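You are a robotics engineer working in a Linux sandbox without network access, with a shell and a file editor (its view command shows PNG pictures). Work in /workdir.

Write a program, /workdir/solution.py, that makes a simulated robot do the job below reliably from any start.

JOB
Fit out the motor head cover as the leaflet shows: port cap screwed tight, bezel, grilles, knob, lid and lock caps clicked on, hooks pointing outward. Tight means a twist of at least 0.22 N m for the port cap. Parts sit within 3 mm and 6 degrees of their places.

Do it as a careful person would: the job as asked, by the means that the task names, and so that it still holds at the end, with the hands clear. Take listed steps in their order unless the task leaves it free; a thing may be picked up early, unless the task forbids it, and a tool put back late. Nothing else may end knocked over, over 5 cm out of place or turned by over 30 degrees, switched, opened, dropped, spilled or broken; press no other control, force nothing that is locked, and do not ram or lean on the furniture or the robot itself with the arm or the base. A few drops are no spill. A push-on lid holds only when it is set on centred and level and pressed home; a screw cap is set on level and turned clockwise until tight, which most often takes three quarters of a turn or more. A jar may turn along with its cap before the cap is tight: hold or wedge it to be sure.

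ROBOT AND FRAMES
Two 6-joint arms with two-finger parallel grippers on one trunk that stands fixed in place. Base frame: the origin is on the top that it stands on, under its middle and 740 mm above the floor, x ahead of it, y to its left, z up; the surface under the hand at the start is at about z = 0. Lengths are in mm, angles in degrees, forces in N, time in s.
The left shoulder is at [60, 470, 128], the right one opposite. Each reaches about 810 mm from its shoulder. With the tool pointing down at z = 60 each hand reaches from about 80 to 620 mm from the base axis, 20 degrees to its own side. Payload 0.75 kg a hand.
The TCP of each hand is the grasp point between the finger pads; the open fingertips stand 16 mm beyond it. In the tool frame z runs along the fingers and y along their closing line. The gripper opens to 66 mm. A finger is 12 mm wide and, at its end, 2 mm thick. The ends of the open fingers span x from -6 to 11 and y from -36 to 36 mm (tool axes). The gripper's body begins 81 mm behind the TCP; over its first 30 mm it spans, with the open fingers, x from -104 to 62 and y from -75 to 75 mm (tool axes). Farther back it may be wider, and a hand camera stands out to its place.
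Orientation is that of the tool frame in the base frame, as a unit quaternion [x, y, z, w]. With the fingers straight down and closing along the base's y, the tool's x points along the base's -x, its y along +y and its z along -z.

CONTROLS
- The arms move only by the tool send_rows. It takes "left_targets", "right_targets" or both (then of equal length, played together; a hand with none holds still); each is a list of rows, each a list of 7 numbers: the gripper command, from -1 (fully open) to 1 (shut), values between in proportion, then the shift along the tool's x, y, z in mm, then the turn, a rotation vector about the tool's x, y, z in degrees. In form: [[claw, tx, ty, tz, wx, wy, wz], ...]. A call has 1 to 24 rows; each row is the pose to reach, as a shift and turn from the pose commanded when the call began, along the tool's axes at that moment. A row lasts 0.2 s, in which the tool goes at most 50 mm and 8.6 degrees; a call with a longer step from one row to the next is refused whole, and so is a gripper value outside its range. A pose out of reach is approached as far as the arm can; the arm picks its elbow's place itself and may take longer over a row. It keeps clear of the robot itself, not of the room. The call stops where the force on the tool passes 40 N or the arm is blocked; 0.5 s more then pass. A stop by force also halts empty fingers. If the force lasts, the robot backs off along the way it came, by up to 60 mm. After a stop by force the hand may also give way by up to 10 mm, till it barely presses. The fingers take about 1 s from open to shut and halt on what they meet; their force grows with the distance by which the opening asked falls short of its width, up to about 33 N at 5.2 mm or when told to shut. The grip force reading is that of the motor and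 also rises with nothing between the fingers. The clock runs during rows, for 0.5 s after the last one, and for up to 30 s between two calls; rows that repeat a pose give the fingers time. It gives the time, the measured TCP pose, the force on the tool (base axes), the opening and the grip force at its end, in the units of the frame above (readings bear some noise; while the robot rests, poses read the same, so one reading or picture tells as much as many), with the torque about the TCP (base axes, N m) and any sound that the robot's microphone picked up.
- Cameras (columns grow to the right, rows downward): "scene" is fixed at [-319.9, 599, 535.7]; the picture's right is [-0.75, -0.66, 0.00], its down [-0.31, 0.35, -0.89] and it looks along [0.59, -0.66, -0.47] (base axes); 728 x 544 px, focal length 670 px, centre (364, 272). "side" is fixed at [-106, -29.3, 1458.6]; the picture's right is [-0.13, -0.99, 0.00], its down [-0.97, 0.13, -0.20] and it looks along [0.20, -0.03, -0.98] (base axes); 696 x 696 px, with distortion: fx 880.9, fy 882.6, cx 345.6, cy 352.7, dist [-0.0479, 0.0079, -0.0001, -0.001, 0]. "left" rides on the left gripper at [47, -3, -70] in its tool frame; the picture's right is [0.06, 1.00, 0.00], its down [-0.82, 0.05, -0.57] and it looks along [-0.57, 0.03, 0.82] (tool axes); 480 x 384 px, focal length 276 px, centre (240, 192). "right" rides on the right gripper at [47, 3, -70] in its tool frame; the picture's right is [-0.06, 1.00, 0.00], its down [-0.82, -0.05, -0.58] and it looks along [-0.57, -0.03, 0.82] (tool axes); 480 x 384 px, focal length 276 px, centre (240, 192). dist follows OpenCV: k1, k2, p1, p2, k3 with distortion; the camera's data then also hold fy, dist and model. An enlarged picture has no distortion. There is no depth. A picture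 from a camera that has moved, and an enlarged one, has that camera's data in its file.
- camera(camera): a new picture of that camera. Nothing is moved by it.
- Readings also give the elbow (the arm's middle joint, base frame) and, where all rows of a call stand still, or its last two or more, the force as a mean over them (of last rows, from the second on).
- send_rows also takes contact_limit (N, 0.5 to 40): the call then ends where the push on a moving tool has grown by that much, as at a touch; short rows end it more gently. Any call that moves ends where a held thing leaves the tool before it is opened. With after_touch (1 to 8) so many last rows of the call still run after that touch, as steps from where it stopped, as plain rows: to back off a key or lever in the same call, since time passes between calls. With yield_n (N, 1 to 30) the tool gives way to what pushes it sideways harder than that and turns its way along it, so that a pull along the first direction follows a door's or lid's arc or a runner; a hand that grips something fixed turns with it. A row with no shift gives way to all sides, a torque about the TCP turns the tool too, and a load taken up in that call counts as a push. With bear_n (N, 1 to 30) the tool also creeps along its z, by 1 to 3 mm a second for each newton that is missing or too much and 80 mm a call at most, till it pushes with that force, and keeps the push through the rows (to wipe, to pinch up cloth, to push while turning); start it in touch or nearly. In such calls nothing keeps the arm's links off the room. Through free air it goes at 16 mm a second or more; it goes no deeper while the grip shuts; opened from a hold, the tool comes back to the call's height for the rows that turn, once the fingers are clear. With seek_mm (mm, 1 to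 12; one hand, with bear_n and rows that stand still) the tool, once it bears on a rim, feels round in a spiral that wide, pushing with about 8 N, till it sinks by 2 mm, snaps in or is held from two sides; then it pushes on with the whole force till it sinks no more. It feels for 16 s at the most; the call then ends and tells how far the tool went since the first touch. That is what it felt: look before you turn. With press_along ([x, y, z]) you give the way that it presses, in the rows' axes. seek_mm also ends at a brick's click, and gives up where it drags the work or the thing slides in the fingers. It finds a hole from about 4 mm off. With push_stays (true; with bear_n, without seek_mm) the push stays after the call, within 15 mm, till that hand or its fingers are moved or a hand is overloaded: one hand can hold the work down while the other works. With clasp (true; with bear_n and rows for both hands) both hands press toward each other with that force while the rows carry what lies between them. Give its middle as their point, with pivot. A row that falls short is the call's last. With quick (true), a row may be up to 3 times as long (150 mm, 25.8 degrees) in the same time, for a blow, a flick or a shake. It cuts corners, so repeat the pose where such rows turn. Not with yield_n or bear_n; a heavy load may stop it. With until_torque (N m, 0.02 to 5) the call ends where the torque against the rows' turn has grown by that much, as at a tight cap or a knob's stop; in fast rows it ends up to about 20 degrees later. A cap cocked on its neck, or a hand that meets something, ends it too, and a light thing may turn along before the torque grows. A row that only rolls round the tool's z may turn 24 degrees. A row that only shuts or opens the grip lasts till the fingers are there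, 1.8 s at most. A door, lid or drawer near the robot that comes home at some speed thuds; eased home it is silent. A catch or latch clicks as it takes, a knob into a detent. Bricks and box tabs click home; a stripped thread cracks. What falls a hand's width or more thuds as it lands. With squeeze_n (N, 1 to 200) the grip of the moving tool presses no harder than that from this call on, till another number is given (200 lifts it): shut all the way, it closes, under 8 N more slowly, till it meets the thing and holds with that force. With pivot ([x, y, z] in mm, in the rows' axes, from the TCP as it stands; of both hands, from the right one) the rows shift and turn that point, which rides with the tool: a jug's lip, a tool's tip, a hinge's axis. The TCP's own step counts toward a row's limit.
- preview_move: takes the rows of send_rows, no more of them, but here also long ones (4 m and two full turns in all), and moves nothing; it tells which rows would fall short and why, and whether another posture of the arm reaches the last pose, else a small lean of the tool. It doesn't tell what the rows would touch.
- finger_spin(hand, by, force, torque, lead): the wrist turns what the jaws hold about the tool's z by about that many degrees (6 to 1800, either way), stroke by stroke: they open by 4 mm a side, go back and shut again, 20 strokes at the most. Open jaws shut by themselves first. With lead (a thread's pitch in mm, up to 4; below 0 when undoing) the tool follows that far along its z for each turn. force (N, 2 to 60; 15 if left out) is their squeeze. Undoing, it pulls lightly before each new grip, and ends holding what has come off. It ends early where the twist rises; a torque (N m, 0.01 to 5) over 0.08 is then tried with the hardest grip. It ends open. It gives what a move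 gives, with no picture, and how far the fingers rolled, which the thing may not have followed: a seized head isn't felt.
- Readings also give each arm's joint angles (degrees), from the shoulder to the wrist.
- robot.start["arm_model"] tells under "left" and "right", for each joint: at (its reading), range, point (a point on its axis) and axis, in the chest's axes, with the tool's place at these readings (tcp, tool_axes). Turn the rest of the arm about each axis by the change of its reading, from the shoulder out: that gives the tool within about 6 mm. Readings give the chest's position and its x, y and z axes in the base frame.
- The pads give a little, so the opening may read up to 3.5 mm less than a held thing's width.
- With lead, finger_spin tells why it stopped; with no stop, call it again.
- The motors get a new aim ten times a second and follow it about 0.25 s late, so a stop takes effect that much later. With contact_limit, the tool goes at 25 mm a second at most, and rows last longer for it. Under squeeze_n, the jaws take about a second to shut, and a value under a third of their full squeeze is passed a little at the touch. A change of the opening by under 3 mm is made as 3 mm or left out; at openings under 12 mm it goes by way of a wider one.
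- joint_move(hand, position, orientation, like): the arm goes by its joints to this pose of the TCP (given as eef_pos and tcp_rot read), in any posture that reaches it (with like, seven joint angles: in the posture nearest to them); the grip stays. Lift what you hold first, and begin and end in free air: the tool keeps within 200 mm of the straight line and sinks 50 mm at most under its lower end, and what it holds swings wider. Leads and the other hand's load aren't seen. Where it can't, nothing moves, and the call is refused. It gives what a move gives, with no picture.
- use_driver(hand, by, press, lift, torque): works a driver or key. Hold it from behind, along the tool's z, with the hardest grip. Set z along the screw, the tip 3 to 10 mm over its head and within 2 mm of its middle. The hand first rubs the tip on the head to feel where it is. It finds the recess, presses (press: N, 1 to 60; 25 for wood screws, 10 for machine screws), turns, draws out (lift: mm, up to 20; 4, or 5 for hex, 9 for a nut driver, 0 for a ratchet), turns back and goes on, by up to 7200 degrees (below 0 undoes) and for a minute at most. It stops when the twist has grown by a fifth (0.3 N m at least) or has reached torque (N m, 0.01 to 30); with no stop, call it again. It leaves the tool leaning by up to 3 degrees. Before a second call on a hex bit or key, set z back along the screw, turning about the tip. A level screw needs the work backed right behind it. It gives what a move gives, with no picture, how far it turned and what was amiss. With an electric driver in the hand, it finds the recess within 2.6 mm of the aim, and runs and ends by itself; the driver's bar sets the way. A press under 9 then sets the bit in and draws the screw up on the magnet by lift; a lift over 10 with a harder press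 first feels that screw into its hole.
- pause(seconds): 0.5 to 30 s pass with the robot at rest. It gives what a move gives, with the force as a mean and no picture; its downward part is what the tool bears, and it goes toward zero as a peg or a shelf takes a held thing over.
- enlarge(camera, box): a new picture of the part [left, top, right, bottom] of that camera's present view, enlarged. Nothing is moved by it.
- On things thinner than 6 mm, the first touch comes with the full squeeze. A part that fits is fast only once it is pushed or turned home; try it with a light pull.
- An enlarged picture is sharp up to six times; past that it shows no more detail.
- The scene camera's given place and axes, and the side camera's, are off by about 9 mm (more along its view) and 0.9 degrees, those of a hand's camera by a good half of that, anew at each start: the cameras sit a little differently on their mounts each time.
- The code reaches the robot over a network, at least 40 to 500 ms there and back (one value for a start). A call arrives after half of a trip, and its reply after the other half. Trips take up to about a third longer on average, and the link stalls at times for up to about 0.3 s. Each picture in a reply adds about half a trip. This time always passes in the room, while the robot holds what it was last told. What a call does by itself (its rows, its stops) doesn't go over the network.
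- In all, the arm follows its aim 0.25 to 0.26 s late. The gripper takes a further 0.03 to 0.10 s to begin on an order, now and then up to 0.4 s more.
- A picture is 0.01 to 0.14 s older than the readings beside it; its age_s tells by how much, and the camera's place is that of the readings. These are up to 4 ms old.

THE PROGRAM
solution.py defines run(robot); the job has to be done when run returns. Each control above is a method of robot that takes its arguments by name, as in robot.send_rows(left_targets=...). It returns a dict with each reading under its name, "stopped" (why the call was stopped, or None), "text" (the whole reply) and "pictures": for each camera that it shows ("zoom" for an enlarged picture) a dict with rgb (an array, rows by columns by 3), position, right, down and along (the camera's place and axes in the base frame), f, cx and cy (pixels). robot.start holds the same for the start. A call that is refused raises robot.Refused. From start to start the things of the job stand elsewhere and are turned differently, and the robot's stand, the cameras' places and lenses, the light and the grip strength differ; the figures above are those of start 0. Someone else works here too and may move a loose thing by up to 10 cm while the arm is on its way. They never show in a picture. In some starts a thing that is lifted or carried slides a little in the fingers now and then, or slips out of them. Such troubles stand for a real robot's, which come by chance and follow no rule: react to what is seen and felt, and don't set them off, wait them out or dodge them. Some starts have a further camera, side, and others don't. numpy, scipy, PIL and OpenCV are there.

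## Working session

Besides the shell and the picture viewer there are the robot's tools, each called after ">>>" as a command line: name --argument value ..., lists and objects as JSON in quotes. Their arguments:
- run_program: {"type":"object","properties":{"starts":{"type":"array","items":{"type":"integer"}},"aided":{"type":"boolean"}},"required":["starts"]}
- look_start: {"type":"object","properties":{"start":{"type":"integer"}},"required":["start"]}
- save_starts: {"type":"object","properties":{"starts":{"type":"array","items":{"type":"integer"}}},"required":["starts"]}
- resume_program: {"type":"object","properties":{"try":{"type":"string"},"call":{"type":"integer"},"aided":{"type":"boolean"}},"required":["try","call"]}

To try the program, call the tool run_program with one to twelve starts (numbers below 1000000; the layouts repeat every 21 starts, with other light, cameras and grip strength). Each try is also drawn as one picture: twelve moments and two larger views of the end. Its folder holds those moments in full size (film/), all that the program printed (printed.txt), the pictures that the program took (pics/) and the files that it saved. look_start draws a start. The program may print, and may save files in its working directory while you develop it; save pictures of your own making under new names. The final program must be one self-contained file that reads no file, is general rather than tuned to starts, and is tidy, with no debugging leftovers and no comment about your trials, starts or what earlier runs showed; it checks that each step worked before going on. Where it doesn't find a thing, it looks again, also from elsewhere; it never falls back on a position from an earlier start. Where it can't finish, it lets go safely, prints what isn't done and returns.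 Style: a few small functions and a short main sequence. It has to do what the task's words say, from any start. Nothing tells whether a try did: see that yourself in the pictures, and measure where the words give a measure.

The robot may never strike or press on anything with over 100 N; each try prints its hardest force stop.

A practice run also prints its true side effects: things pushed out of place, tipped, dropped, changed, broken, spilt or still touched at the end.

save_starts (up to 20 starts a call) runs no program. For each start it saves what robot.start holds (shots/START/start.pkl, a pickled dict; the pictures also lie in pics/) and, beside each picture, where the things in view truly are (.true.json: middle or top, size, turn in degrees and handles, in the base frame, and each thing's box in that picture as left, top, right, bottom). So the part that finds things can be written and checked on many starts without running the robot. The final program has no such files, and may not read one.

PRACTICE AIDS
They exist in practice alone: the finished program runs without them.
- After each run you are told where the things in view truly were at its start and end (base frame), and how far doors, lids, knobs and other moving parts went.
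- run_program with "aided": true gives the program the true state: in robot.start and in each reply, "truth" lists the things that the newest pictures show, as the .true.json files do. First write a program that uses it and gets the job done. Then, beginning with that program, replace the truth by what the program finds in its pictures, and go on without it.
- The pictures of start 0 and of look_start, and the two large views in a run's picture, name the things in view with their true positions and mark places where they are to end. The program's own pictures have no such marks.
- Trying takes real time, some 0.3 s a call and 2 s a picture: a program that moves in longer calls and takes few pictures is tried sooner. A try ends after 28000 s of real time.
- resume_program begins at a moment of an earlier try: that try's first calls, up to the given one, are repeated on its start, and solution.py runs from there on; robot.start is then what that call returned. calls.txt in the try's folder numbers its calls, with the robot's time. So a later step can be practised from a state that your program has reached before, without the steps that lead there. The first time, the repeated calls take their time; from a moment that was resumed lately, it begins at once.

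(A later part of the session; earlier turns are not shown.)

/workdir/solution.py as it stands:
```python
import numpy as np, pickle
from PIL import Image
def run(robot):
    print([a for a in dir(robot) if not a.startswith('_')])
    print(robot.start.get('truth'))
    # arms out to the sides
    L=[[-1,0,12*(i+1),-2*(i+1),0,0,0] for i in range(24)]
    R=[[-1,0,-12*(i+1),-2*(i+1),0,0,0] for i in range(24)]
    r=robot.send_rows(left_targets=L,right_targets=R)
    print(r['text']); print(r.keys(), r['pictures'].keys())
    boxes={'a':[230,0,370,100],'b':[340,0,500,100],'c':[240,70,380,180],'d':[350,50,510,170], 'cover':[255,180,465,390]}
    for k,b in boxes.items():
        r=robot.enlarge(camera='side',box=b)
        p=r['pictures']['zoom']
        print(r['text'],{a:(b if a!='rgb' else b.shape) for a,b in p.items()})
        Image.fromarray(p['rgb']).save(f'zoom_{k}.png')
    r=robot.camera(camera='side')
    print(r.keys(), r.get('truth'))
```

View /workdir/pics/m_side.png

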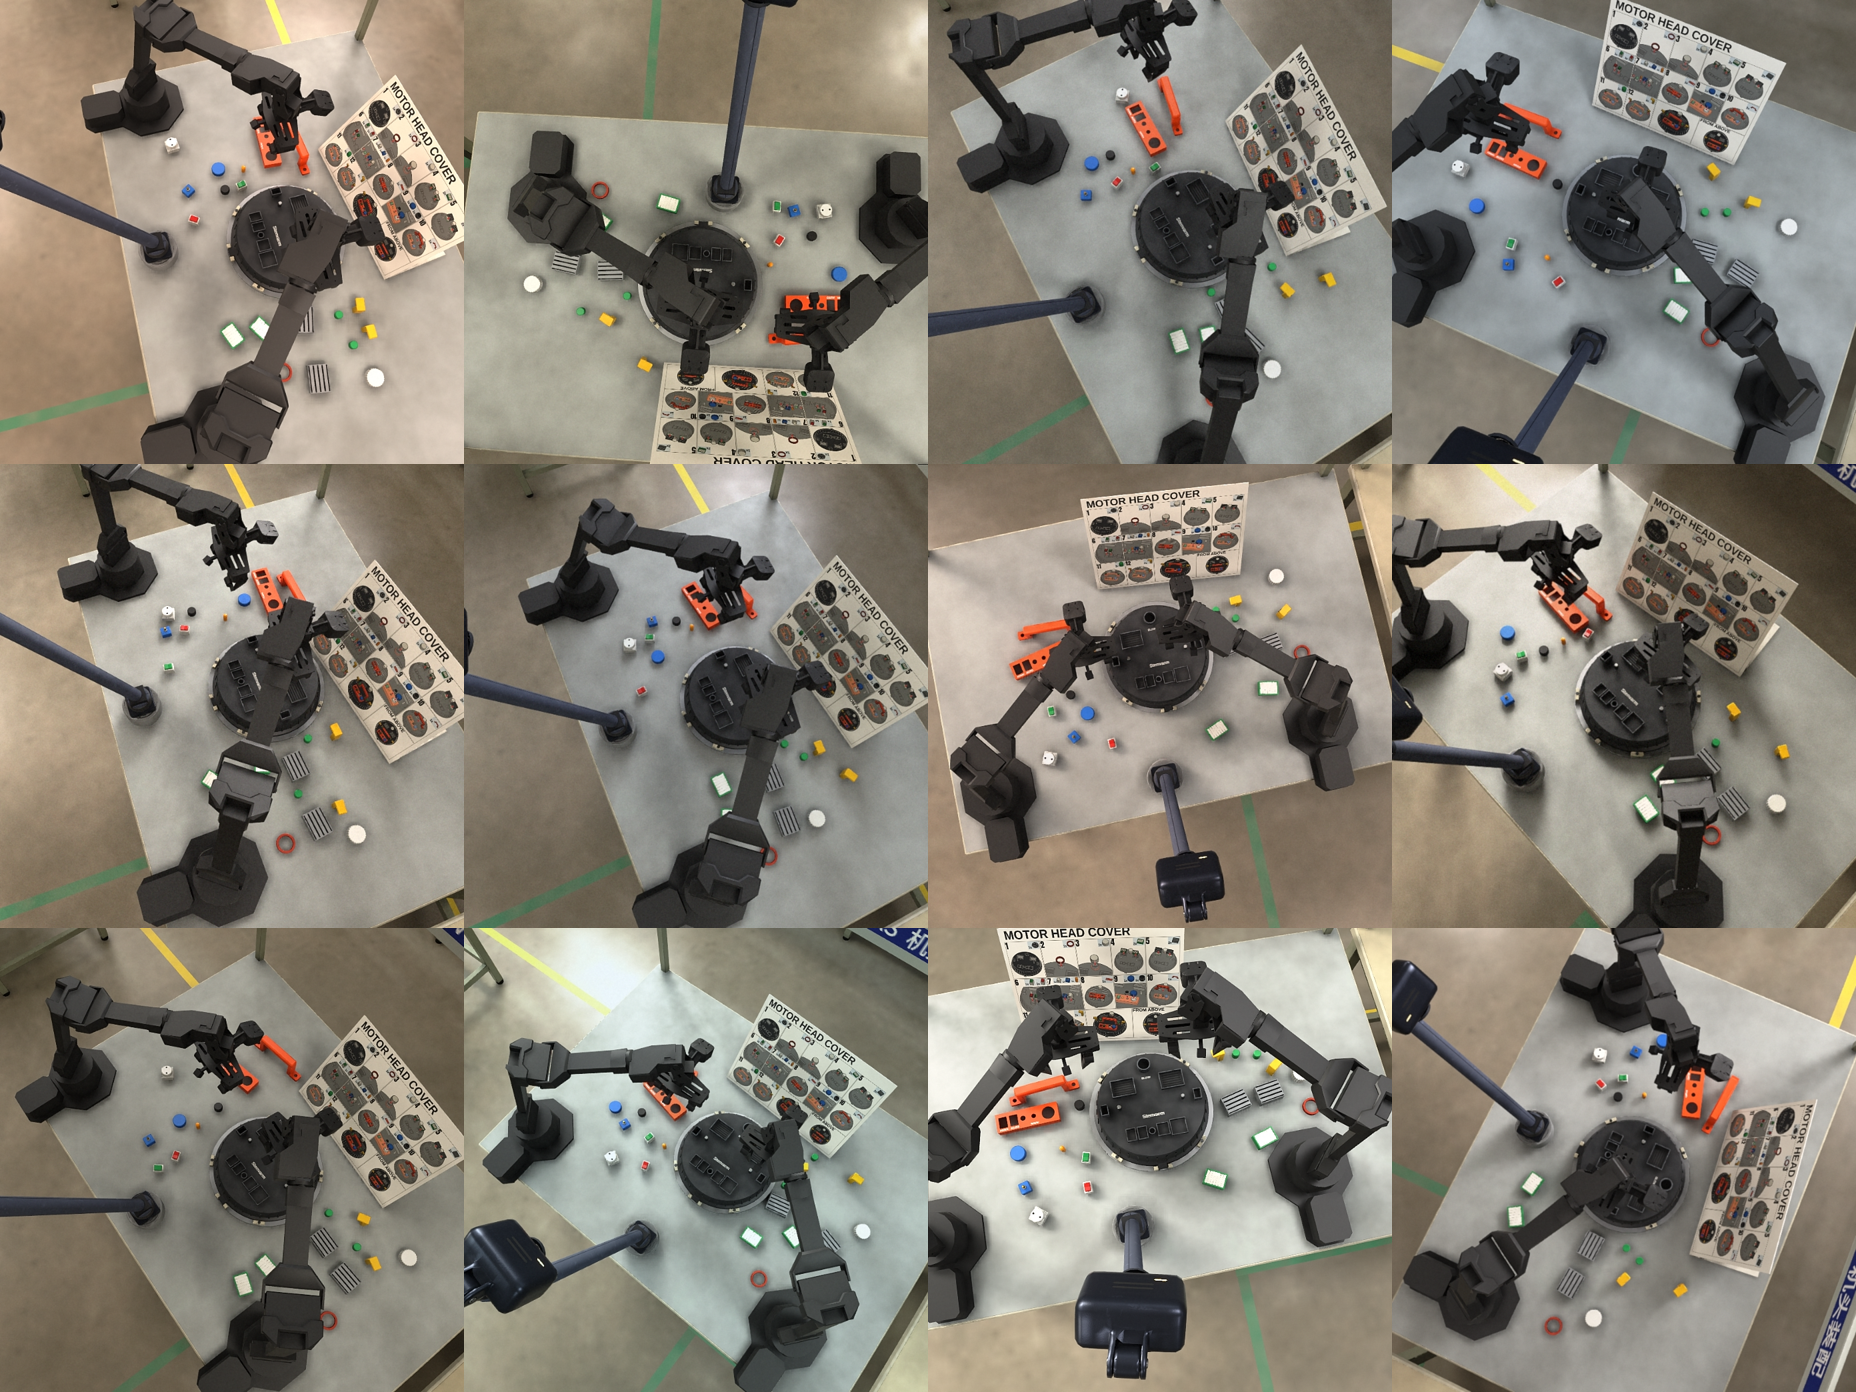

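```bash
cd /workdir && ls -R runs | head -60; cut -c1-600 runs/003_start0/printed.txt | head -40; cat runs/003_start0/calls.txt | cut -c1-200; python3 - <<'EOF'
from PIL import Image
ims=[Image.open(f'/workdir/runs/003_start0/zoom_{k}.png') for k in 'abcd']
print([m.size for m in ims])
W=Image.new('RGB',(1400,1150))
for i,m in enumerate(ims): W.paste(m,((i%2)*700,(i//2)*550))
W.save('/workdir/pics/m_leaf.png')
EOF
```

```text
runs:
003_start0

runs/003_start0:
calls.txt
film
film.png
pics
printed.txt
solution.py
zoom_a.png
zoom_b.png
zoom_c.png
zoom_cover.png
zoom_d.png

runs/003_start0/film:
00_0s.png
01_0s.png
02_0s.png
03_5s.png
04_5s.png
05_5s.png
06_5s.png
07_5s.png
08_5s.png
09_9s.png
10_9s.png
11_9s.png

runs/003_start0/pics:
000_left.json
000_left.png
000_right.json
000_right.png
000_scene.json
000_scene.png
000_side.json
000_side.png
003_zoom.json
003_zoom.png
004_zoom.json
004_zoom.png
005_zoom.json
005_zoom.png
006_zoom.json
006_zoom.png
007_zoom.json
007_zoom.png
008_side.json
008_side.png
['Refused', 'start']
[{'name': 'red rocker switch', 'centre': [98.0, 34.0, 14.0], 'size': [20.0, 28.0, 27.0], 'yaw': -77.0, 'tilt': 0, 'foot_top_z': [0.0, 27.0]}, {'name': 'green rocker switch', 'centre': [203.0, 176.0, 14.0], 'size': [20.0, 28.0, 27.0], 'yaw': -89.0, 'tilt': 0, 'foot_top_z': [0.0, 27.0]}, {'name': 'pilot lens', 'centre': [257.0, 166.0, 12.0], 'size': [12.0, 12.0, 24.0], 'yaw': -80.0, 'tilt': 0, 'foot_top_z': [0.0, 24.0]}, {'name': 'speed controller', 'centre': [164.0, 278.0, 16.0], 'size': [26.0, 28.0, 32.0], 'yaw': -77.0, 'tilt': 0, 'foot_top_z': [0.0, 32.0]}, {'name': 'tool outlet', 'centre': [
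t: 5.5
left_eef_pos: [351.5, 349.5, 282.8]
left_tcp_rot: [0.004, 1.0, 0.004, -0.008]
left_ft_force: [5.5, -2.4, 3.0]
left_moment: [-0.04, -0.04, 0.08]
left_opening: 65.9
left_finger_force: 0.1
left_joint angles: [22.5, -6.9, 0.0, 87.4, 0.0, 100.5, 22.0]
left_elbow: [81.0, 461.1, 433.1]
right_eef_pos: [310.0, -459.1, 281.1]
right_tcp_rot: [-0.003, 1.0, -0.002, -0.013]
right_ft_force: [0.3, 1.0, -2.2]
right_moment: [0.06, -0.03, -0.06]
right_opening: 65.9
right_finger_force: 0.0
right_joint angles: [2.6, -18.8, 0.0, 99.3, -0.2, 101.0, 2.2]
right_elbow: [20.0, -472.1, 430.9]
left joints allow a turn about the tool's z of: [190.0, -150.0]
right joints allow a turn about the tool's z of: [170.0, -170.0]
chest position: [-0.1, -0.0, 128.0]
chest axes: [[1.0, 0.0, 0.0], [0.0, 1.0, 0.0], [0.0, 0.0, 1.0]]
dict_keys(['stopped', 'text', 't', 'left_eef_pos', 'left_tcp_rot', 'left_ft_force', 'left_moment', 'left_opening', 'left_finger_force', 'left_joint angles', 'left_elbow', 'right_eef_pos', 'right_tcp_rot', 'right_ft_force', 'right_moment', 'right_opening', 'right_finger_force', 'right_joint angles', 'right_elbow', "left joints allow a turn about the tool's z of", "right joints allow a turn about the tool's z of", 'chest position', 'chest axes', 'truth', 'pictures']) dict_keys([])
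4.93 times; it has an f, cx and cy of its own {'position': array([-106. ,  -29.3, 1458.6]), 'right': array([-0.1289, -0.9917,  0.    ]), 'down': array([-0.9707,  0.1262, -0.2047]), 'along': array([ 0.203 , -0.0264, -0.9788]), 'f': 4345.6, 'cx': 574.0, 'cy': 1771.4, 'age_s': 0.118, 'rgb': (696, 696, 3)}
4.31 times; it has an f, cx and cy of its own {'position': array([-106. ,  -29.3, 1458.6]), 'right': array([-0.1289, -0.9917,  0.    ]), 'down': array([-0.9707,  0.1262, -0.2047]), 'along': array([ 0.203 , -0.0264, -0.9788]), 'f': 3796.1, 'cx': 23.7, 'cy': 1547.4, 'age_s': 0.1, 'rgb': (696, 696, 3)}
4.94 times; it has an f, cx and cy of its own {'position': array([-106. ,  -29.3, 1458.6]), 'right': array([-0.1289, -0.9917,  0.    ]), 'down': array([-0.9707,  0.1262, -0.2047]), 'along': array([ 0.203 , -0.0264, -0.9788]), 'f': 4355.8, 'cx': 524.5, 'cy': 1476.2, 'age_s': 0.062, 'rgb': (696, 696, 3)}
4.31 times; it has an f, cx and cy of its own {'position': array([-106. ,  -29.3, 1458.6]), 'right': array([-0.1289, -0.9917,  0.    ]), 'down': array([-0.9707,  0.1262, -0.2047]), 'along': array([ 0.203 , -0.0264, -0.9788]), 'f': 3800.0, 'cx': -19.3, 'cy': 1398.7, 'age_s': 0.071, 'rgb': (696, 696, 3)}
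3.30 times; it has an f, cx and cy of its own {'position': array([-106. ,  -29.3, 1458.6]), 'right': array([-0.1289, -0.9917,  0.    ]), 'down': array([-0.9707,  0.1262, -0.2047]), 'along': array([ 0.203 , -0.0264, -0.9788]), 'f': 2911.2, 'cx': 299.8, 'cy': 571.9, 'age_s': 0.063, 'rgb': (696, 696, 3)}
dict_keys(['stopped', 'text', 'taken', 'truth', 'pictures']) [{'name': 'red rocker switch', 'centre': [98.0, 34.0, 14.0], 'size': [20.0, 28.0, 27.0], 'yaw': -77.0, 'tilt': 0, 'foot_top_z': [0.0, 27.0]}, {'name': 'green rocker switch', 'centre': [203.0, 176.0, 14.0], 'size': [20.0, 28.0, 27.0], 'yaw': -89.0, 'tilt': 0, 'foot_top_z': [0.0, 27.0]}, {'name': 'pilot lens', 'centre': [257.0, 166.0, 12.0], 'size': [12.0, 12.0, 24.0], 'yaw': -80.0, 'tilt': 0, 'foot_top_z': [0.0, 24.0]}, {'name': 'speed controller', 'centre': [164.0, 278.0, 16.0], 'size': [26.0, 28.0, 32.0], 'yaw': -77.0, 'tilt': 0, 'f
1 5.5 s send_rows
2 5.5 s enlarge
3 6.1 s enlarge
4 6.7 s enlarge
5 7.2 s enlarge
6 7.8 s enlarge
7 8.4 s camera
[(696, 696), (696, 696), (696, 696), (696, 696)]
```

View /workdir/pics/m_leaf.png

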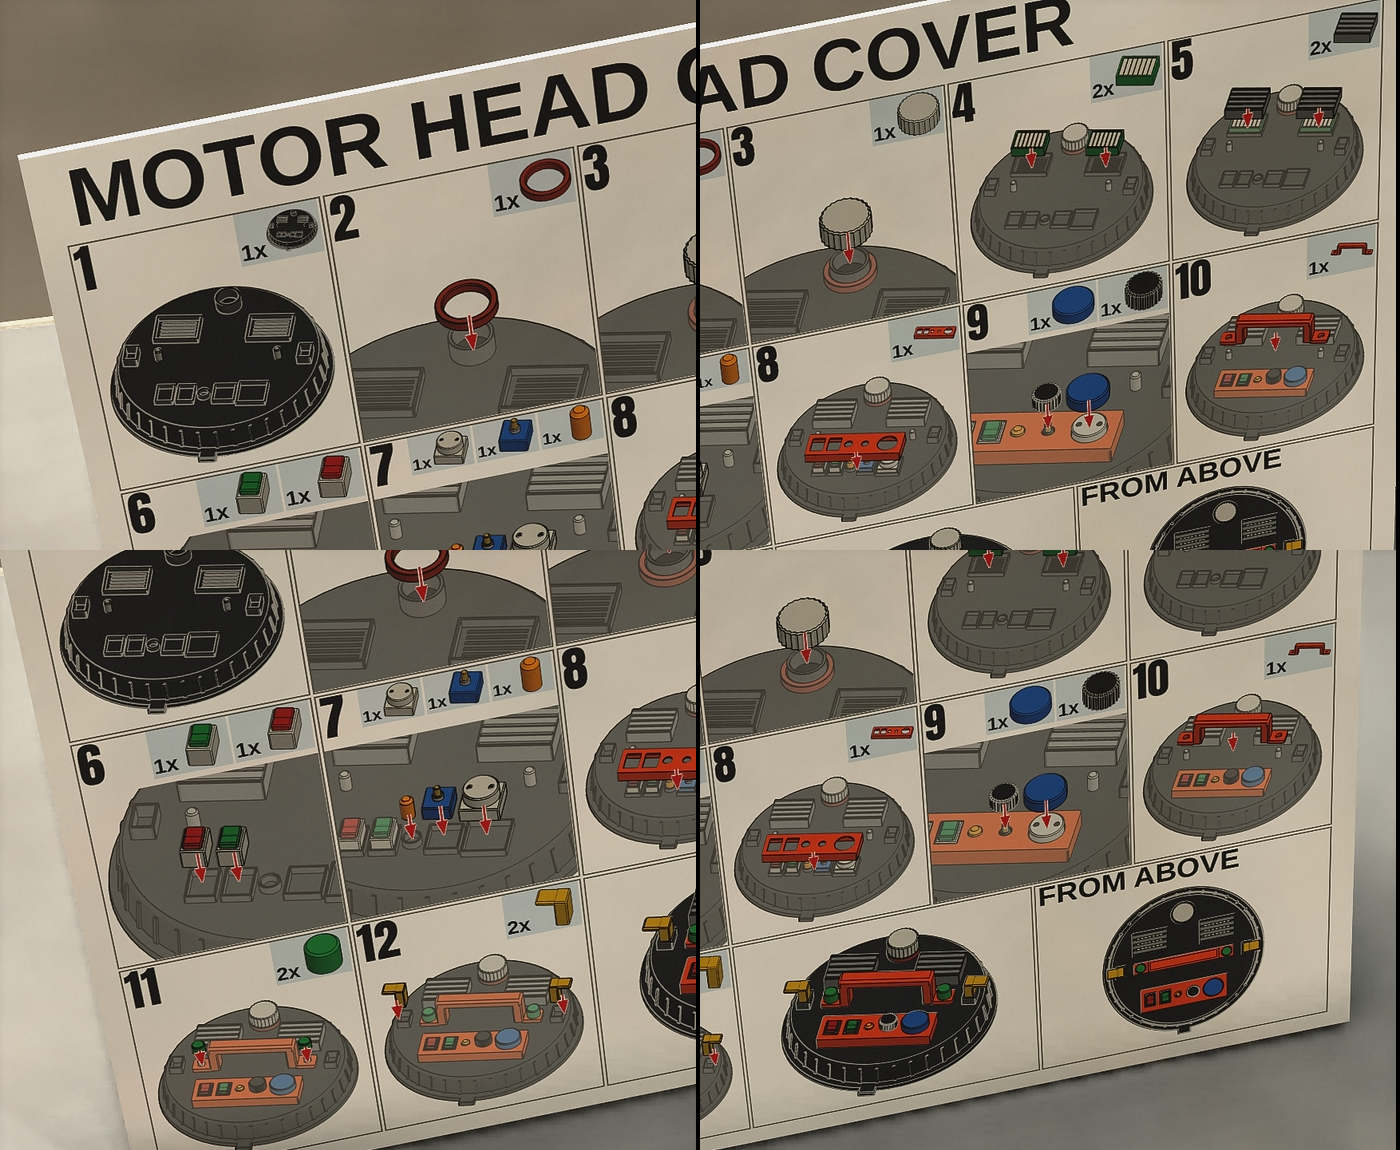

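View /workdir/runs/003_start0/zoom_cover.png

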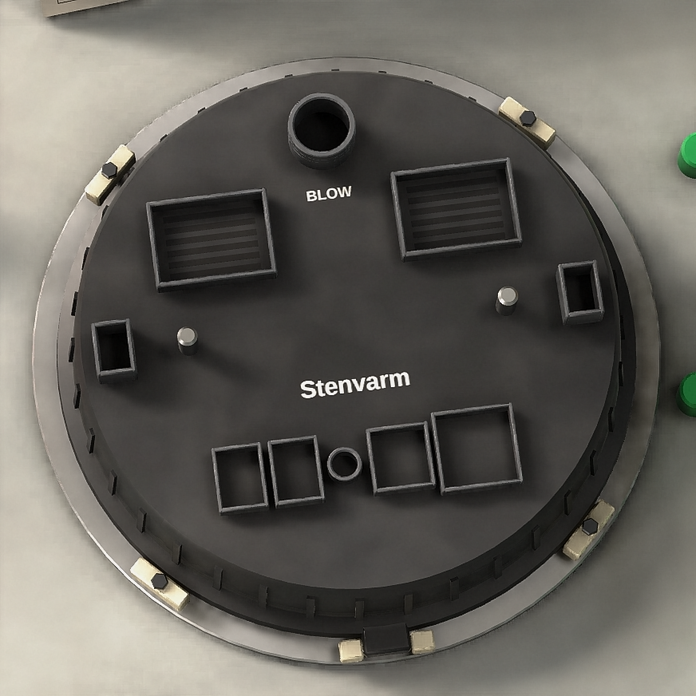

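```bash
cd /workdir && python3 - <<'EOF'
from PIL import Image
import pickle,json,numpy as np,collections
ims=[Image.open(f'/workdir/shots/{i}/pics/000_scene.png').resize((364,272)) for i in range(1,21)]
W=Image.new('RGB',(364*5,272*4))
for i,m in enumerate(ims): W.paste(m,((i%5)*364,(i//5)*272))
W.save('/workdir/pics/m_scene.png')
D=collections.defaultdict(list)
for i in range(40):
    s=pickle.load(open(f'shots/{i}/start.pkl','rb'))
    P=s['pictures']
    if i<6 or 21<=i<25: print(i,P['scene']['position'],P['scene']['f'],P['scene']['rgb'].shape,P['scene'].get('model'),P['side']['position'],P['side']['f'],P['side'].get('model'),P['left']['f'],P['right']['f'],P['left'].get('model'),s['left_eef_pos'],s['right_eef_pos'],s['chest position'])
    if i<21:
      for t in json.load(open(f'shots/{i}/pics/000_side.true.json'))['things']:
        D[t['name']].append(t['centre'][:2]+[t['yaw'],t['tilt']]+t['size'])
for k,v in D.items():
    v=np.array(v); print(k,len(v),v.min(0),v.max(0))
print(collections.Counter((c,P.get('model'),P['rgb'].shape) for i in range(40) for c,P in pickle.load(open(f'shots/{i}/start.pkl','rb'))['pictures'].items()))
EOF
```

```text
0 [-319.9  599.   535.7] 669.5 (544, 728, 3) None [-106.   -29.3 1458.6] 880.9 radial 276.2 276.2 None [347.0, 61.3, 231.3] [307.8, -173.5, 233.5] [-0.1, -0.0, 128.0]
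1 [ 187.4 -932.4  562.7] 678.0 (544, 728, 3) None [ 102.1 -345.1 1082.9] 617.4 radial 276.2 276.2 None [330.2, 125.6, 232.7] [303.2, -182.2, 291.3] [0.1, 0.1, 128.1]
2 [-467.8  945.8  685.4] 747.3 (544, 728, 3) None [ 259.3  -64.5 1123.2] 641.6 radial 276.2 276.2 None [312.6, 164.9, 233.0] [282.4, -53.5, 268.3] [0.0, -0.0, 128.2]
3 [ 38.1 934.6 481.9] 707.9 (544, 728, 3) None [ 120.1 -169.  1090.1] 640.0 radial 276.2 276.2 None [382.6, 371.5, 273.3] [349.5, -41.7, 231.1] [0.1, -0.1, 128.1]
4 [220.6 965.8 544.5] 664.7 (544, 728, 3) None [  62.   -68.  1134.1] 677.6 radial 276.2 276.2 None [299.4, 293.6, 340.7] [286.7, -12.6, 231.2] [-0.0, 0.2, 127.9]
5 [  220.9 -1008.1   515.1] 747.3 (544, 728, 3) None [  92.8 -465.4 1074.3] 628.9 radial 276.2 276.2 None [309.9, 170.6, 233.3] [330.7, -121.1, 270.6] [-0.0, 0.0, 128.1]
21 [-462.3  501.   491.1] 727.4 (544, 728, 3) None [-192.9 -102.8 1439.5] 856.1 radial 276.2 276.2 None [286.1, 37.2, 271.2] [288.1, -206.3, 299.4] [-0.2, -0.0, 128.2]
22 [ 180.6 -971.3  454. ] 741.1 (544, 728, 3) None [ -87.2 -443.7 1389.9] 876.4 radial 276.2 276.2 None [334.2, 115.1, 232.4] [316.1, -157.5, 285.5] [0.2, -0.0, 127.9]
23 [-509.5  566.2  421.1] 733.7 (544, 728, 3) None [-123.2  -96.7 1099.5] 570.2 radial 276.2 276.2 None [281.8, 214.6, 292.8] [346.4, -57.3, 231.1] [-0.0, -0.0, 128.1]
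24 [220.  997.1 354.2] 706.0 (544, 728, 3) None [ -41.9  121.4 1443.4] 817.9 radial 276.2 276.2 None [377.0, 365.9, 256.8] [287.1, -21.5, 231.5] [0.1, 0.1, 128.0]
red rocker switch 21 [  67.   34. -124.    0.   20.   28.   27.] [365. 254. -54.   0.  20.  28.  27.]
green rocker switch 21 [  29.   80. -128.    0.   20.   28.   27.] [334. 324. -58.   0.  20.  28.  27.]
pilot lens 21 [ 157.  113. -125.    0.   12.   12.   24.] [394. 269. -53.   0.  12.  12.  24.]
speed controller 21 [  37.  113. -128.    0.   26.   28.   32.] [237. 333. -58.   0.  26.  28.  32.]
tool outlet 21 [  33.  212. -129.    0.   36.   36.   30.] [362. 509. -63.   0.  36.  36.  30.]
port seal 21 [  10. -554. -126.    0.   46.   46.    9.] [ 276. -267.  -50.    0.   46.   46.    9.]
cover handle 21 [ 362.  160. -104.    0.  186.   24.   60.] [585. 400. -61.   0. 186.  24.  60.]
exhaust filter 42 [  37. -421. -125.    0.   55.   39.   20.] [274. -48. -53.   0.  55.  39.  20.]
cord hook 42 [ 341. -477. -121.    0.   33.   22.   42.] [ 568. -123.  126.    0.   33.   22.   42.]
switch bezel 21 [ 282.  184. -102.    0.  162.   50.   21.] [458. 375. -73.   0. 162.  50.  21.]
speed knob 21 [ 101.   82. -128.    0.   26.   26.   16.] [399. 338. -55.   0.  26.  26.  16.]
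outlet lid 21 [ 143.  160. -125.    0.   39.   39.   14.] [382. 415. -50.   0.  39.  39.  14.]
port cap 21 [ 269. -529. -125.    0.   44.   44.   22.] [ 518. -282.  -60.    0.   44.   44.   22.]
exhaust grille 21 [ 222. -355. -111.    0.   66.   50.   24.] [ 337. -153.  -72.    0.   66.   50.   24.]
Counter({('scene', None, (544, 728, 3)): 40, ('right', None, (384, 480, 3)): 40, ('left', None, (384, 480, 3)): 40, ('side', 'radial', (696, 696, 3)): 40})
```

View /workdir/pics/m_scene.png

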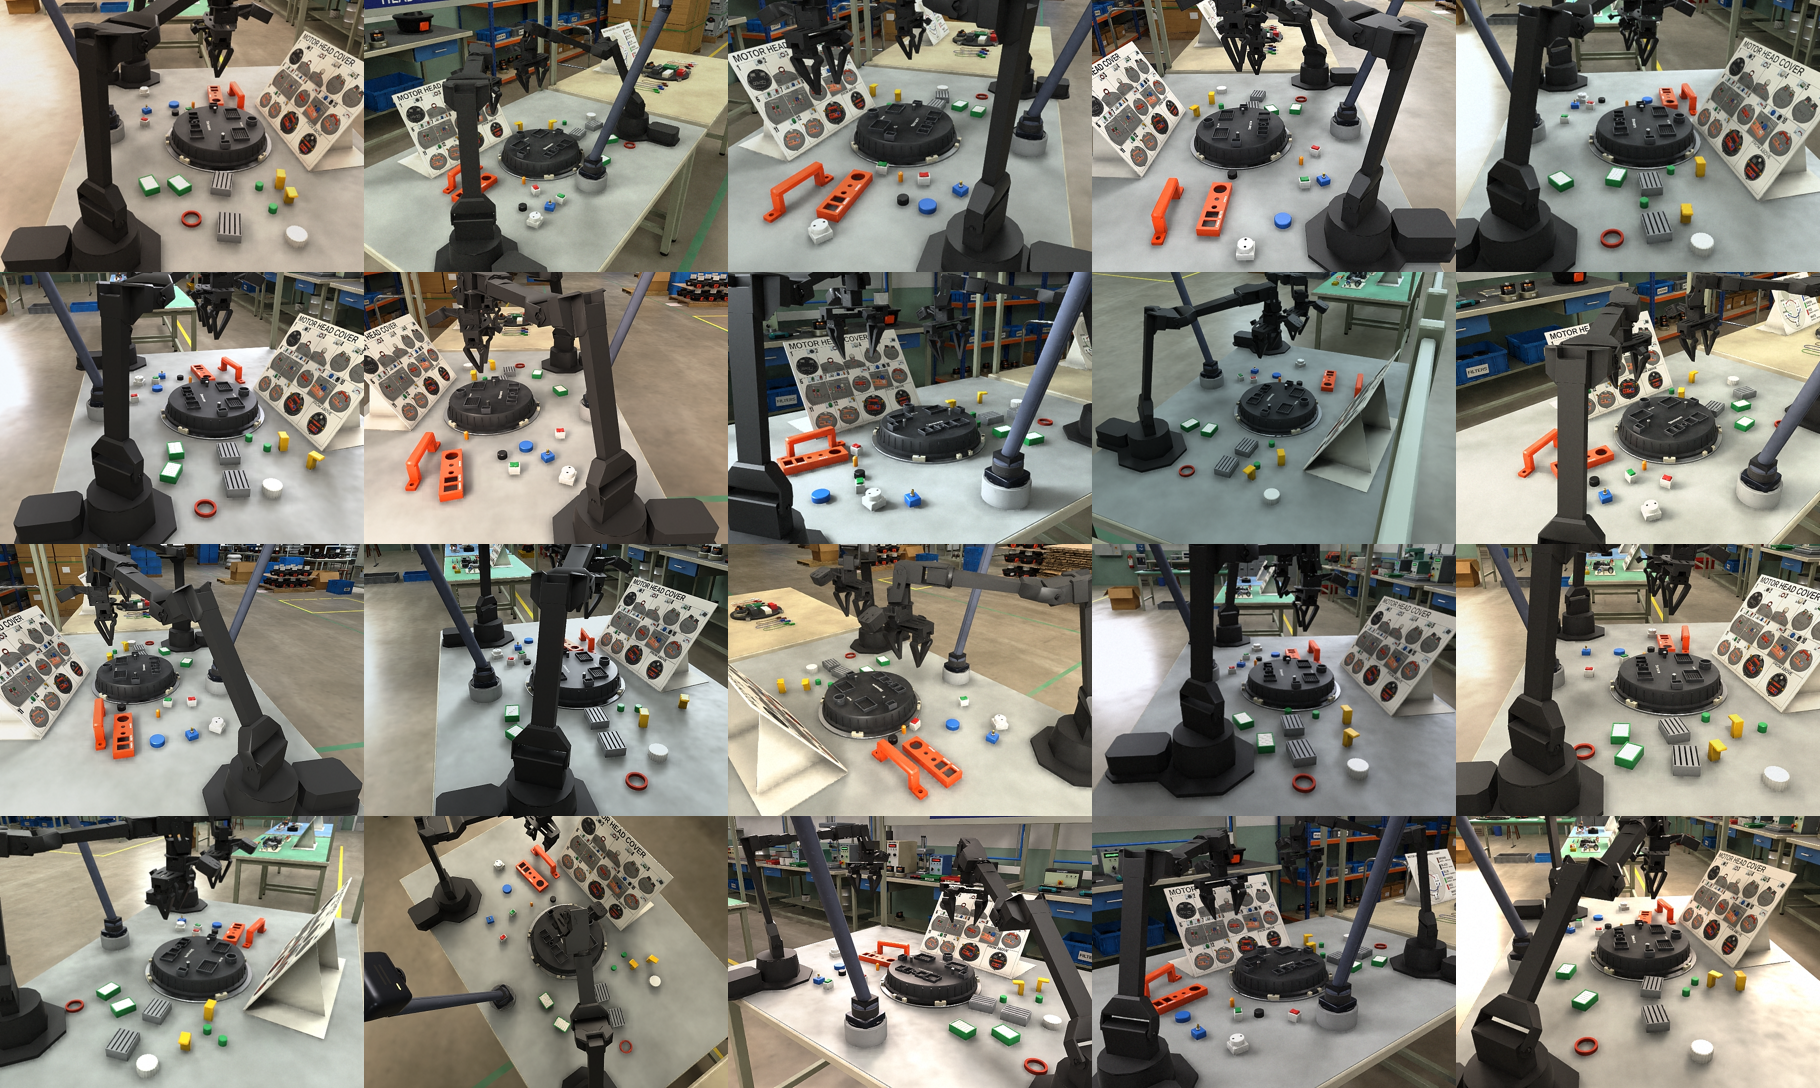

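```bash
mkdir -p /workdir/dev && cd /workdir && cat > dev/base0.py <<'EOF'
import numpy as np, pickle, time
from PIL import Image
from scipy.spatial.transform import Rotation as Rot
DOWN=np.diag([-1.,1,-1])
def Rz(a): return Rot.from_euler('z',a,degrees=True).as_matrix()
def Ry(a): return Rot.from_euler('y',a,degrees=True).as_matrix()
def Rx(a): return Rot.from_euler('x',a,degrees=True).as_matrix()
np.set_printoptions(precision=1,suppress=True,linewidth=200)
class Arm:
    def __init__(s,robot,h):
        s.robot,s.h=robot,h; s.take(robot.start); s.cp,s.cR=s.p.copy(),s.R.copy(); s.g=-1
    def take(s,r):
        s.r=r; s.p=np.array(r[s.h+'_eef_pos']); s.R=Rot.from_quat(r[s.h+'_tcp_rot']).as_matrix(); s.q=r[s.h+'_joint angles']
    def go(s,p,R=None,g=None,step=30,hold=0,log=True,**kw):
        p=np.array(p,float); R=s.cR if R is None else R
        if g is not None: s.g=g
        while True:
            d=s.cR.T@(p-s.cp); w=Rot.from_matrix(s.cR.T@R).as_rotvec(degrees=True)
            n=max(1,int(np.ceil(max(np.linalg.norm(d)/step,np.linalg.norm(w)/7))))
            m=min(n,24-hold)
            rows=[[s.g,*(d*(i+1)/n),*(w*(i+1)/n)] for i in range(m)]
            rows+=[rows[-1]]*hold
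            t0=time.time()
            r=s.robot.send_rows(**{s.h+'_targets':[[float(v) for v in x] for x in rows]},**kw)
            s.cp=s.cp+s.cR@(d*m/n); s.cR=s.cR@Rot.from_rotvec(w*m/n,degrees=True).as_matrix()
            s.take(r)
            if log: print(s.h,'t',r['t'],'real %.1f'%(time.time()-t0),'cmd',s.cp,'err',s.p-s.cp,Rot.from_matrix(s.R@s.cR.T).as_rotvec(degrees=True),'F',r[s.h+'_ft_force'],'op',r[s.h+'_opening'],r['stopped'])
            if m==n or r['stopped']: return r
    def shot(s,name,box=None,cam=None):
        t0=time.time()
        cam=cam or s.h
        r=s.robot.enlarge(camera=cam,box=[int(b) for b in box]) if box is not None else s.robot.camera(camera=cam)
        p=list(r['pictures'].values())[0]
        pickle.dump(dict(pic=p,p=s.p,R=s.R,q=s.q,h=s.h,cam=cam,truth=r.get('truth'),op=s.r[s.h+'_opening']),open(name+'.pkl','wb'))
        return p
def proj(p,X):
    d=np.array(X,float)-p['position']; return np.array([p['cx']+p['f']*(d@p['right'])/(d@p['along']),p['cy']+p['f']*(d@p['down'])/(d@p['along'])])
EOF
cat dev/base0.py > solution.py; cat >> solution.py <<'EOF'
def run(robot):
    L,R=Arm(robot,'left'),Arm(robot,'right')
    T=robot.start['truth']
    t0=time.time()
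    R.go([320,-400,250],DOWN)
    c=np.array([272,-95,55.])
    k=0
    for A,yaws in((L,(0,-45,-90,40)),(R,(0,45,90,-40))):
        for yaw in yaws:
            for dist,tilt in ((230,-20),(160,0)):
                Rt=Rz(yaw)@Ry(-tilt)@DOWN
                al=Rt@np.array([-0.45,0,0.89]); p=c-al*dist-Rt@np.array([47,0,-70])
                A.go(p,Rt); A.shot(f'cov{k}'); k+=1
        if A is L: L.go([320,350,250],DOWN)
    R.go([320,-400,250],DOWN)
    print('real',time.time()-t0)
    L.go([300,250,150],DOWN)
    for ax in range(3):
        for d in (1,1,1,1,1,1,-1,-1,-1,-1,-1,-1,-1,-1,-1,-1):
            L.go(L.cp+np.eye(3)[ax]*d)
    print(robot.preview_move(left_targets=[[-1,0,0,10,0,0,0]])['text'])
    print(robot.preview_move(left_targets=[[-1,-900,0,10,0,0,0]]))
    print('real',time.time()-t0)
    for i,t in enumerate(T):
        c=np.array(t['centre']); A=L if c[1]>0 else R
        big=max(t['size'])>100
        for j,yaw in enumerate((0,-50 if A is L else 50)):
            Rt=Rz(yaw)@DOWN
            p=np.array([c[0],c[1],t['size'][2]+(90 if big else 45)])+Rt@np.array([15,0,0])
            p[2]=max(p[2],85)
            if c[0]<110 and abs(c[1])<60: p[0]+=25
            if j==0: A.go([A.cp[0],A.cp[1],160],log=False); A.go([p[0],p[1],160],Rt,log=False)
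            A.go(p,Rt); pic=A.shot(f'part{i}_{j}')
            u=proj(pic,c); w=max(t['size'])*1.0*276/np.linalg.norm(c-pic['position'])+25
            if not big: A.shot(f'part{i}_{j}z',[max(0,u[0]-w),max(0,u[1]-w),min(480,u[0]+w),min(384,u[1]+w)])
    print('real',time.time()-t0)
EOF
```

```text
(no output)
```

>>> run_program --starts '[0]' --aided true

```text
start 0: the program crashed; ended at 91 s after 91 calls; force stops 0; side effects: none; picture: runs/004_start0/film.png
truly, at the start (base frame, mm): red rocker switch middle [98.0, 34.0, 14.0], turned -77.0 degrees; green rocker switch middle [203.0, 176.0, 14.0], turned -89.0 degrees; pilot lens middle [257.0, 166.0, 12.0], turned -80.0 degrees; speed controller middle [164.0, 278.0, 16.0], turned -77.0 degrees; tool outlet middle [92.0, 270.0, 15.0], turned -79.0 degrees; port seal middle [204.0, -535.0, 5.0], turned -110.0 degrees; cover handle middle [424.0, 185.0, 30.0], turned -103.0 degrees; exhaust filter middle [150.0, -328.0, 10.0], turned -99.0 degrees; cord hook middle [432.0, -372.0, 21.0], turned 81.0 degrees; exhaust filter middle [49.0, -317.0, 10.0], turned -54.0 degrees; cord hook middle [426.0, -440.0, 21.0], turned -72.0 degrees; switch bezel middle [326.0, 213.0, 11.0], turned -92.0 degrees; speed knob middle [250.0, 208.0, 8.0], turned -115.0 degrees; outlet lid middle [143.0, 205.0, 7.0], turned -102.0 degrees; port cap middle [433.0, -503.0, 11.0], turned -72.0 degrees; exhaust grille middle [267.0, -345.0, 12.0], turned -72.0 degrees
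truly, at the end (base frame, mm): red rocker switch middle [98.0, 34.0, 14.0], turned -77.0 degrees; green rocker switch middle [203.0, 176.0, 14.0], turned -89.0 degrees; pilot lens middle [257.0, 166.0, 12.0], turned -80.0 degrees; speed controller middle [164.0, 278.0, 16.0], turned -77.0 degrees; tool outlet middle [92.0, 270.0, 15.0], turned -79.0 degrees; port seal middle [204.0, -535.0, 5.0], turned -110.0 degrees; cover handle middle [424.0, 185.0, 30.0], turned -103.0 degrees; exhaust filter middle [150.0, -328.0, 10.0], turned -99.0 degrees; cord hook middle [432.0, -372.0, 21.0], turned 81.0 degrees; exhaust filter middle [49.0, -317.0, 10.0], turned -54.0 degrees; cord hook middle [426.0, -440.0, 21.0], turned -72.0 degrees; switch bezel middle [326.0, 213.0, 11.0], turned -92.0 degrees; speed knob middle [250.0, 208.0, 8.0], turned -115.0 degrees; outlet lid middle [143.0, 205.0, 7.0], turned -102.0 degrees; port cap middle [433.0, -503.0, 11.0], turned -72.0 degrees; exhaust grille middle [267.0, -345.0, 12.0], turned -72.0 degrees
r handle', 'centre': [424.0, 185.0, 30.0], 'size': [186.0, 24.0, 60.0], 'yaw': -103.0, 'tilt': 0, 'foot_top_z': [0.0, 60.0], 'handles': [[424.0, 185.0, 51.0]]}, {'name': 'exhaust filter', 'centre': [150.0, -328.0, 10.0], 'size': [55.0, 39.0, 20.0], 'yaw': -99.0, 'tilt': 0, 'foot_top_z': [0.0, 20.0]}, {'name': 'cord hook', 'centre': [432.0, -372.0, 21.0], 'size': [33.0, 22.0, 42.0], 'yaw': 81.0, 'tilt': 0, 'foot_top_z': [0.0, 42.0]}, {'name': 'exhaust filter', 'centre': [49.0, -317.0, 10.0], 'size': [55.0, 39.0, 20.0], 'yaw': -54.0, 'tilt': 0, 'foot_top_z': [0.0, 20.0]}, {'name': 'cord hook', 'centre': [426.0, -440.0, 21.0], 'size': [33.0, 22.0, 42.0], 'yaw': -72.0, 'tilt': 0, 'foot_top_z': [0.0, 42.0]}, {'name': 'switch bezel',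 'centre': [326.0, 213.0, 11.0], 'size': [162.0, 50.0, 21.0], 'yaw': -92.0, 'tilt': 0, 'foot_top_z': [0.0, 21.0]}, {'name': 'speed knob', 'centre': [250.0, 208.0, 8.0], 'size': [26.0, 26.0, 16.0], 'yaw': -115.0, 'tilt': 0, 'foot_top_z': [0.0, 16.0]}, {'name': 'outlet lid', 'centre': [143.0, 205.0, 7.0], 'size': [39.0, 39.0, 14.0], 'yaw': -102.0, 'tilt': 0, 'foot_top_z': [0.0, 14.0]}, {'name': 'port cap', 'centre': [433.0, -503.0, 11.0], 'size': [44.0, 44.0, 22.0], 'yaw': -72.0, 'tilt': 0, 'foot_top_z': [0.0, 22.0]}, {'name': 'exhaust grille', 'centre': [267.0, -345.0, 12.0], 'size': [66.0, 50.0, 24.0], 'yaw': -72.0, 'tilt': 0, 'foot_top_z': [0.0, 24.0]}], 'pictures': {}}
real 54.56955885887146
left t 90.3 real 0.6 cmd [108.  34.  85.] err [ 95.5  85.1 -43.7] [ -3.6 -20.4  10. ] F [0.0, -1.5, 2.0] op 65.9 None
Traceback (most recent call last):
  File "solution.py", line 72, in run
    if not big: A.shot(f'part{i}_{j}z',[max(0,u[0]-w),max(0,u[1]-w),min(480,u[0]+w),min(384,u[1]+w)])
                ~~~~~~^^^^^^^^^^^^^^^^^^^^^^^^^^^^^^^^^^^^^^^^^^^^^^^^^^^^^^^^^^^^^^^^^^^^^^^^^^^^^^^
  File "solution.py", line 32, in shot
    r=s.robot.enlarge(camera=cam,box=[int(b) for b in box]) if box is not None else s.robot.camera(camera=cam)
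      ~~~~~~~~~~~~~~~^^^^^^^^^^^^^^^^^^^^^^^^^^^^^^^^^^^^^^
Refused: -3222 is not a number from 0 to 480
```

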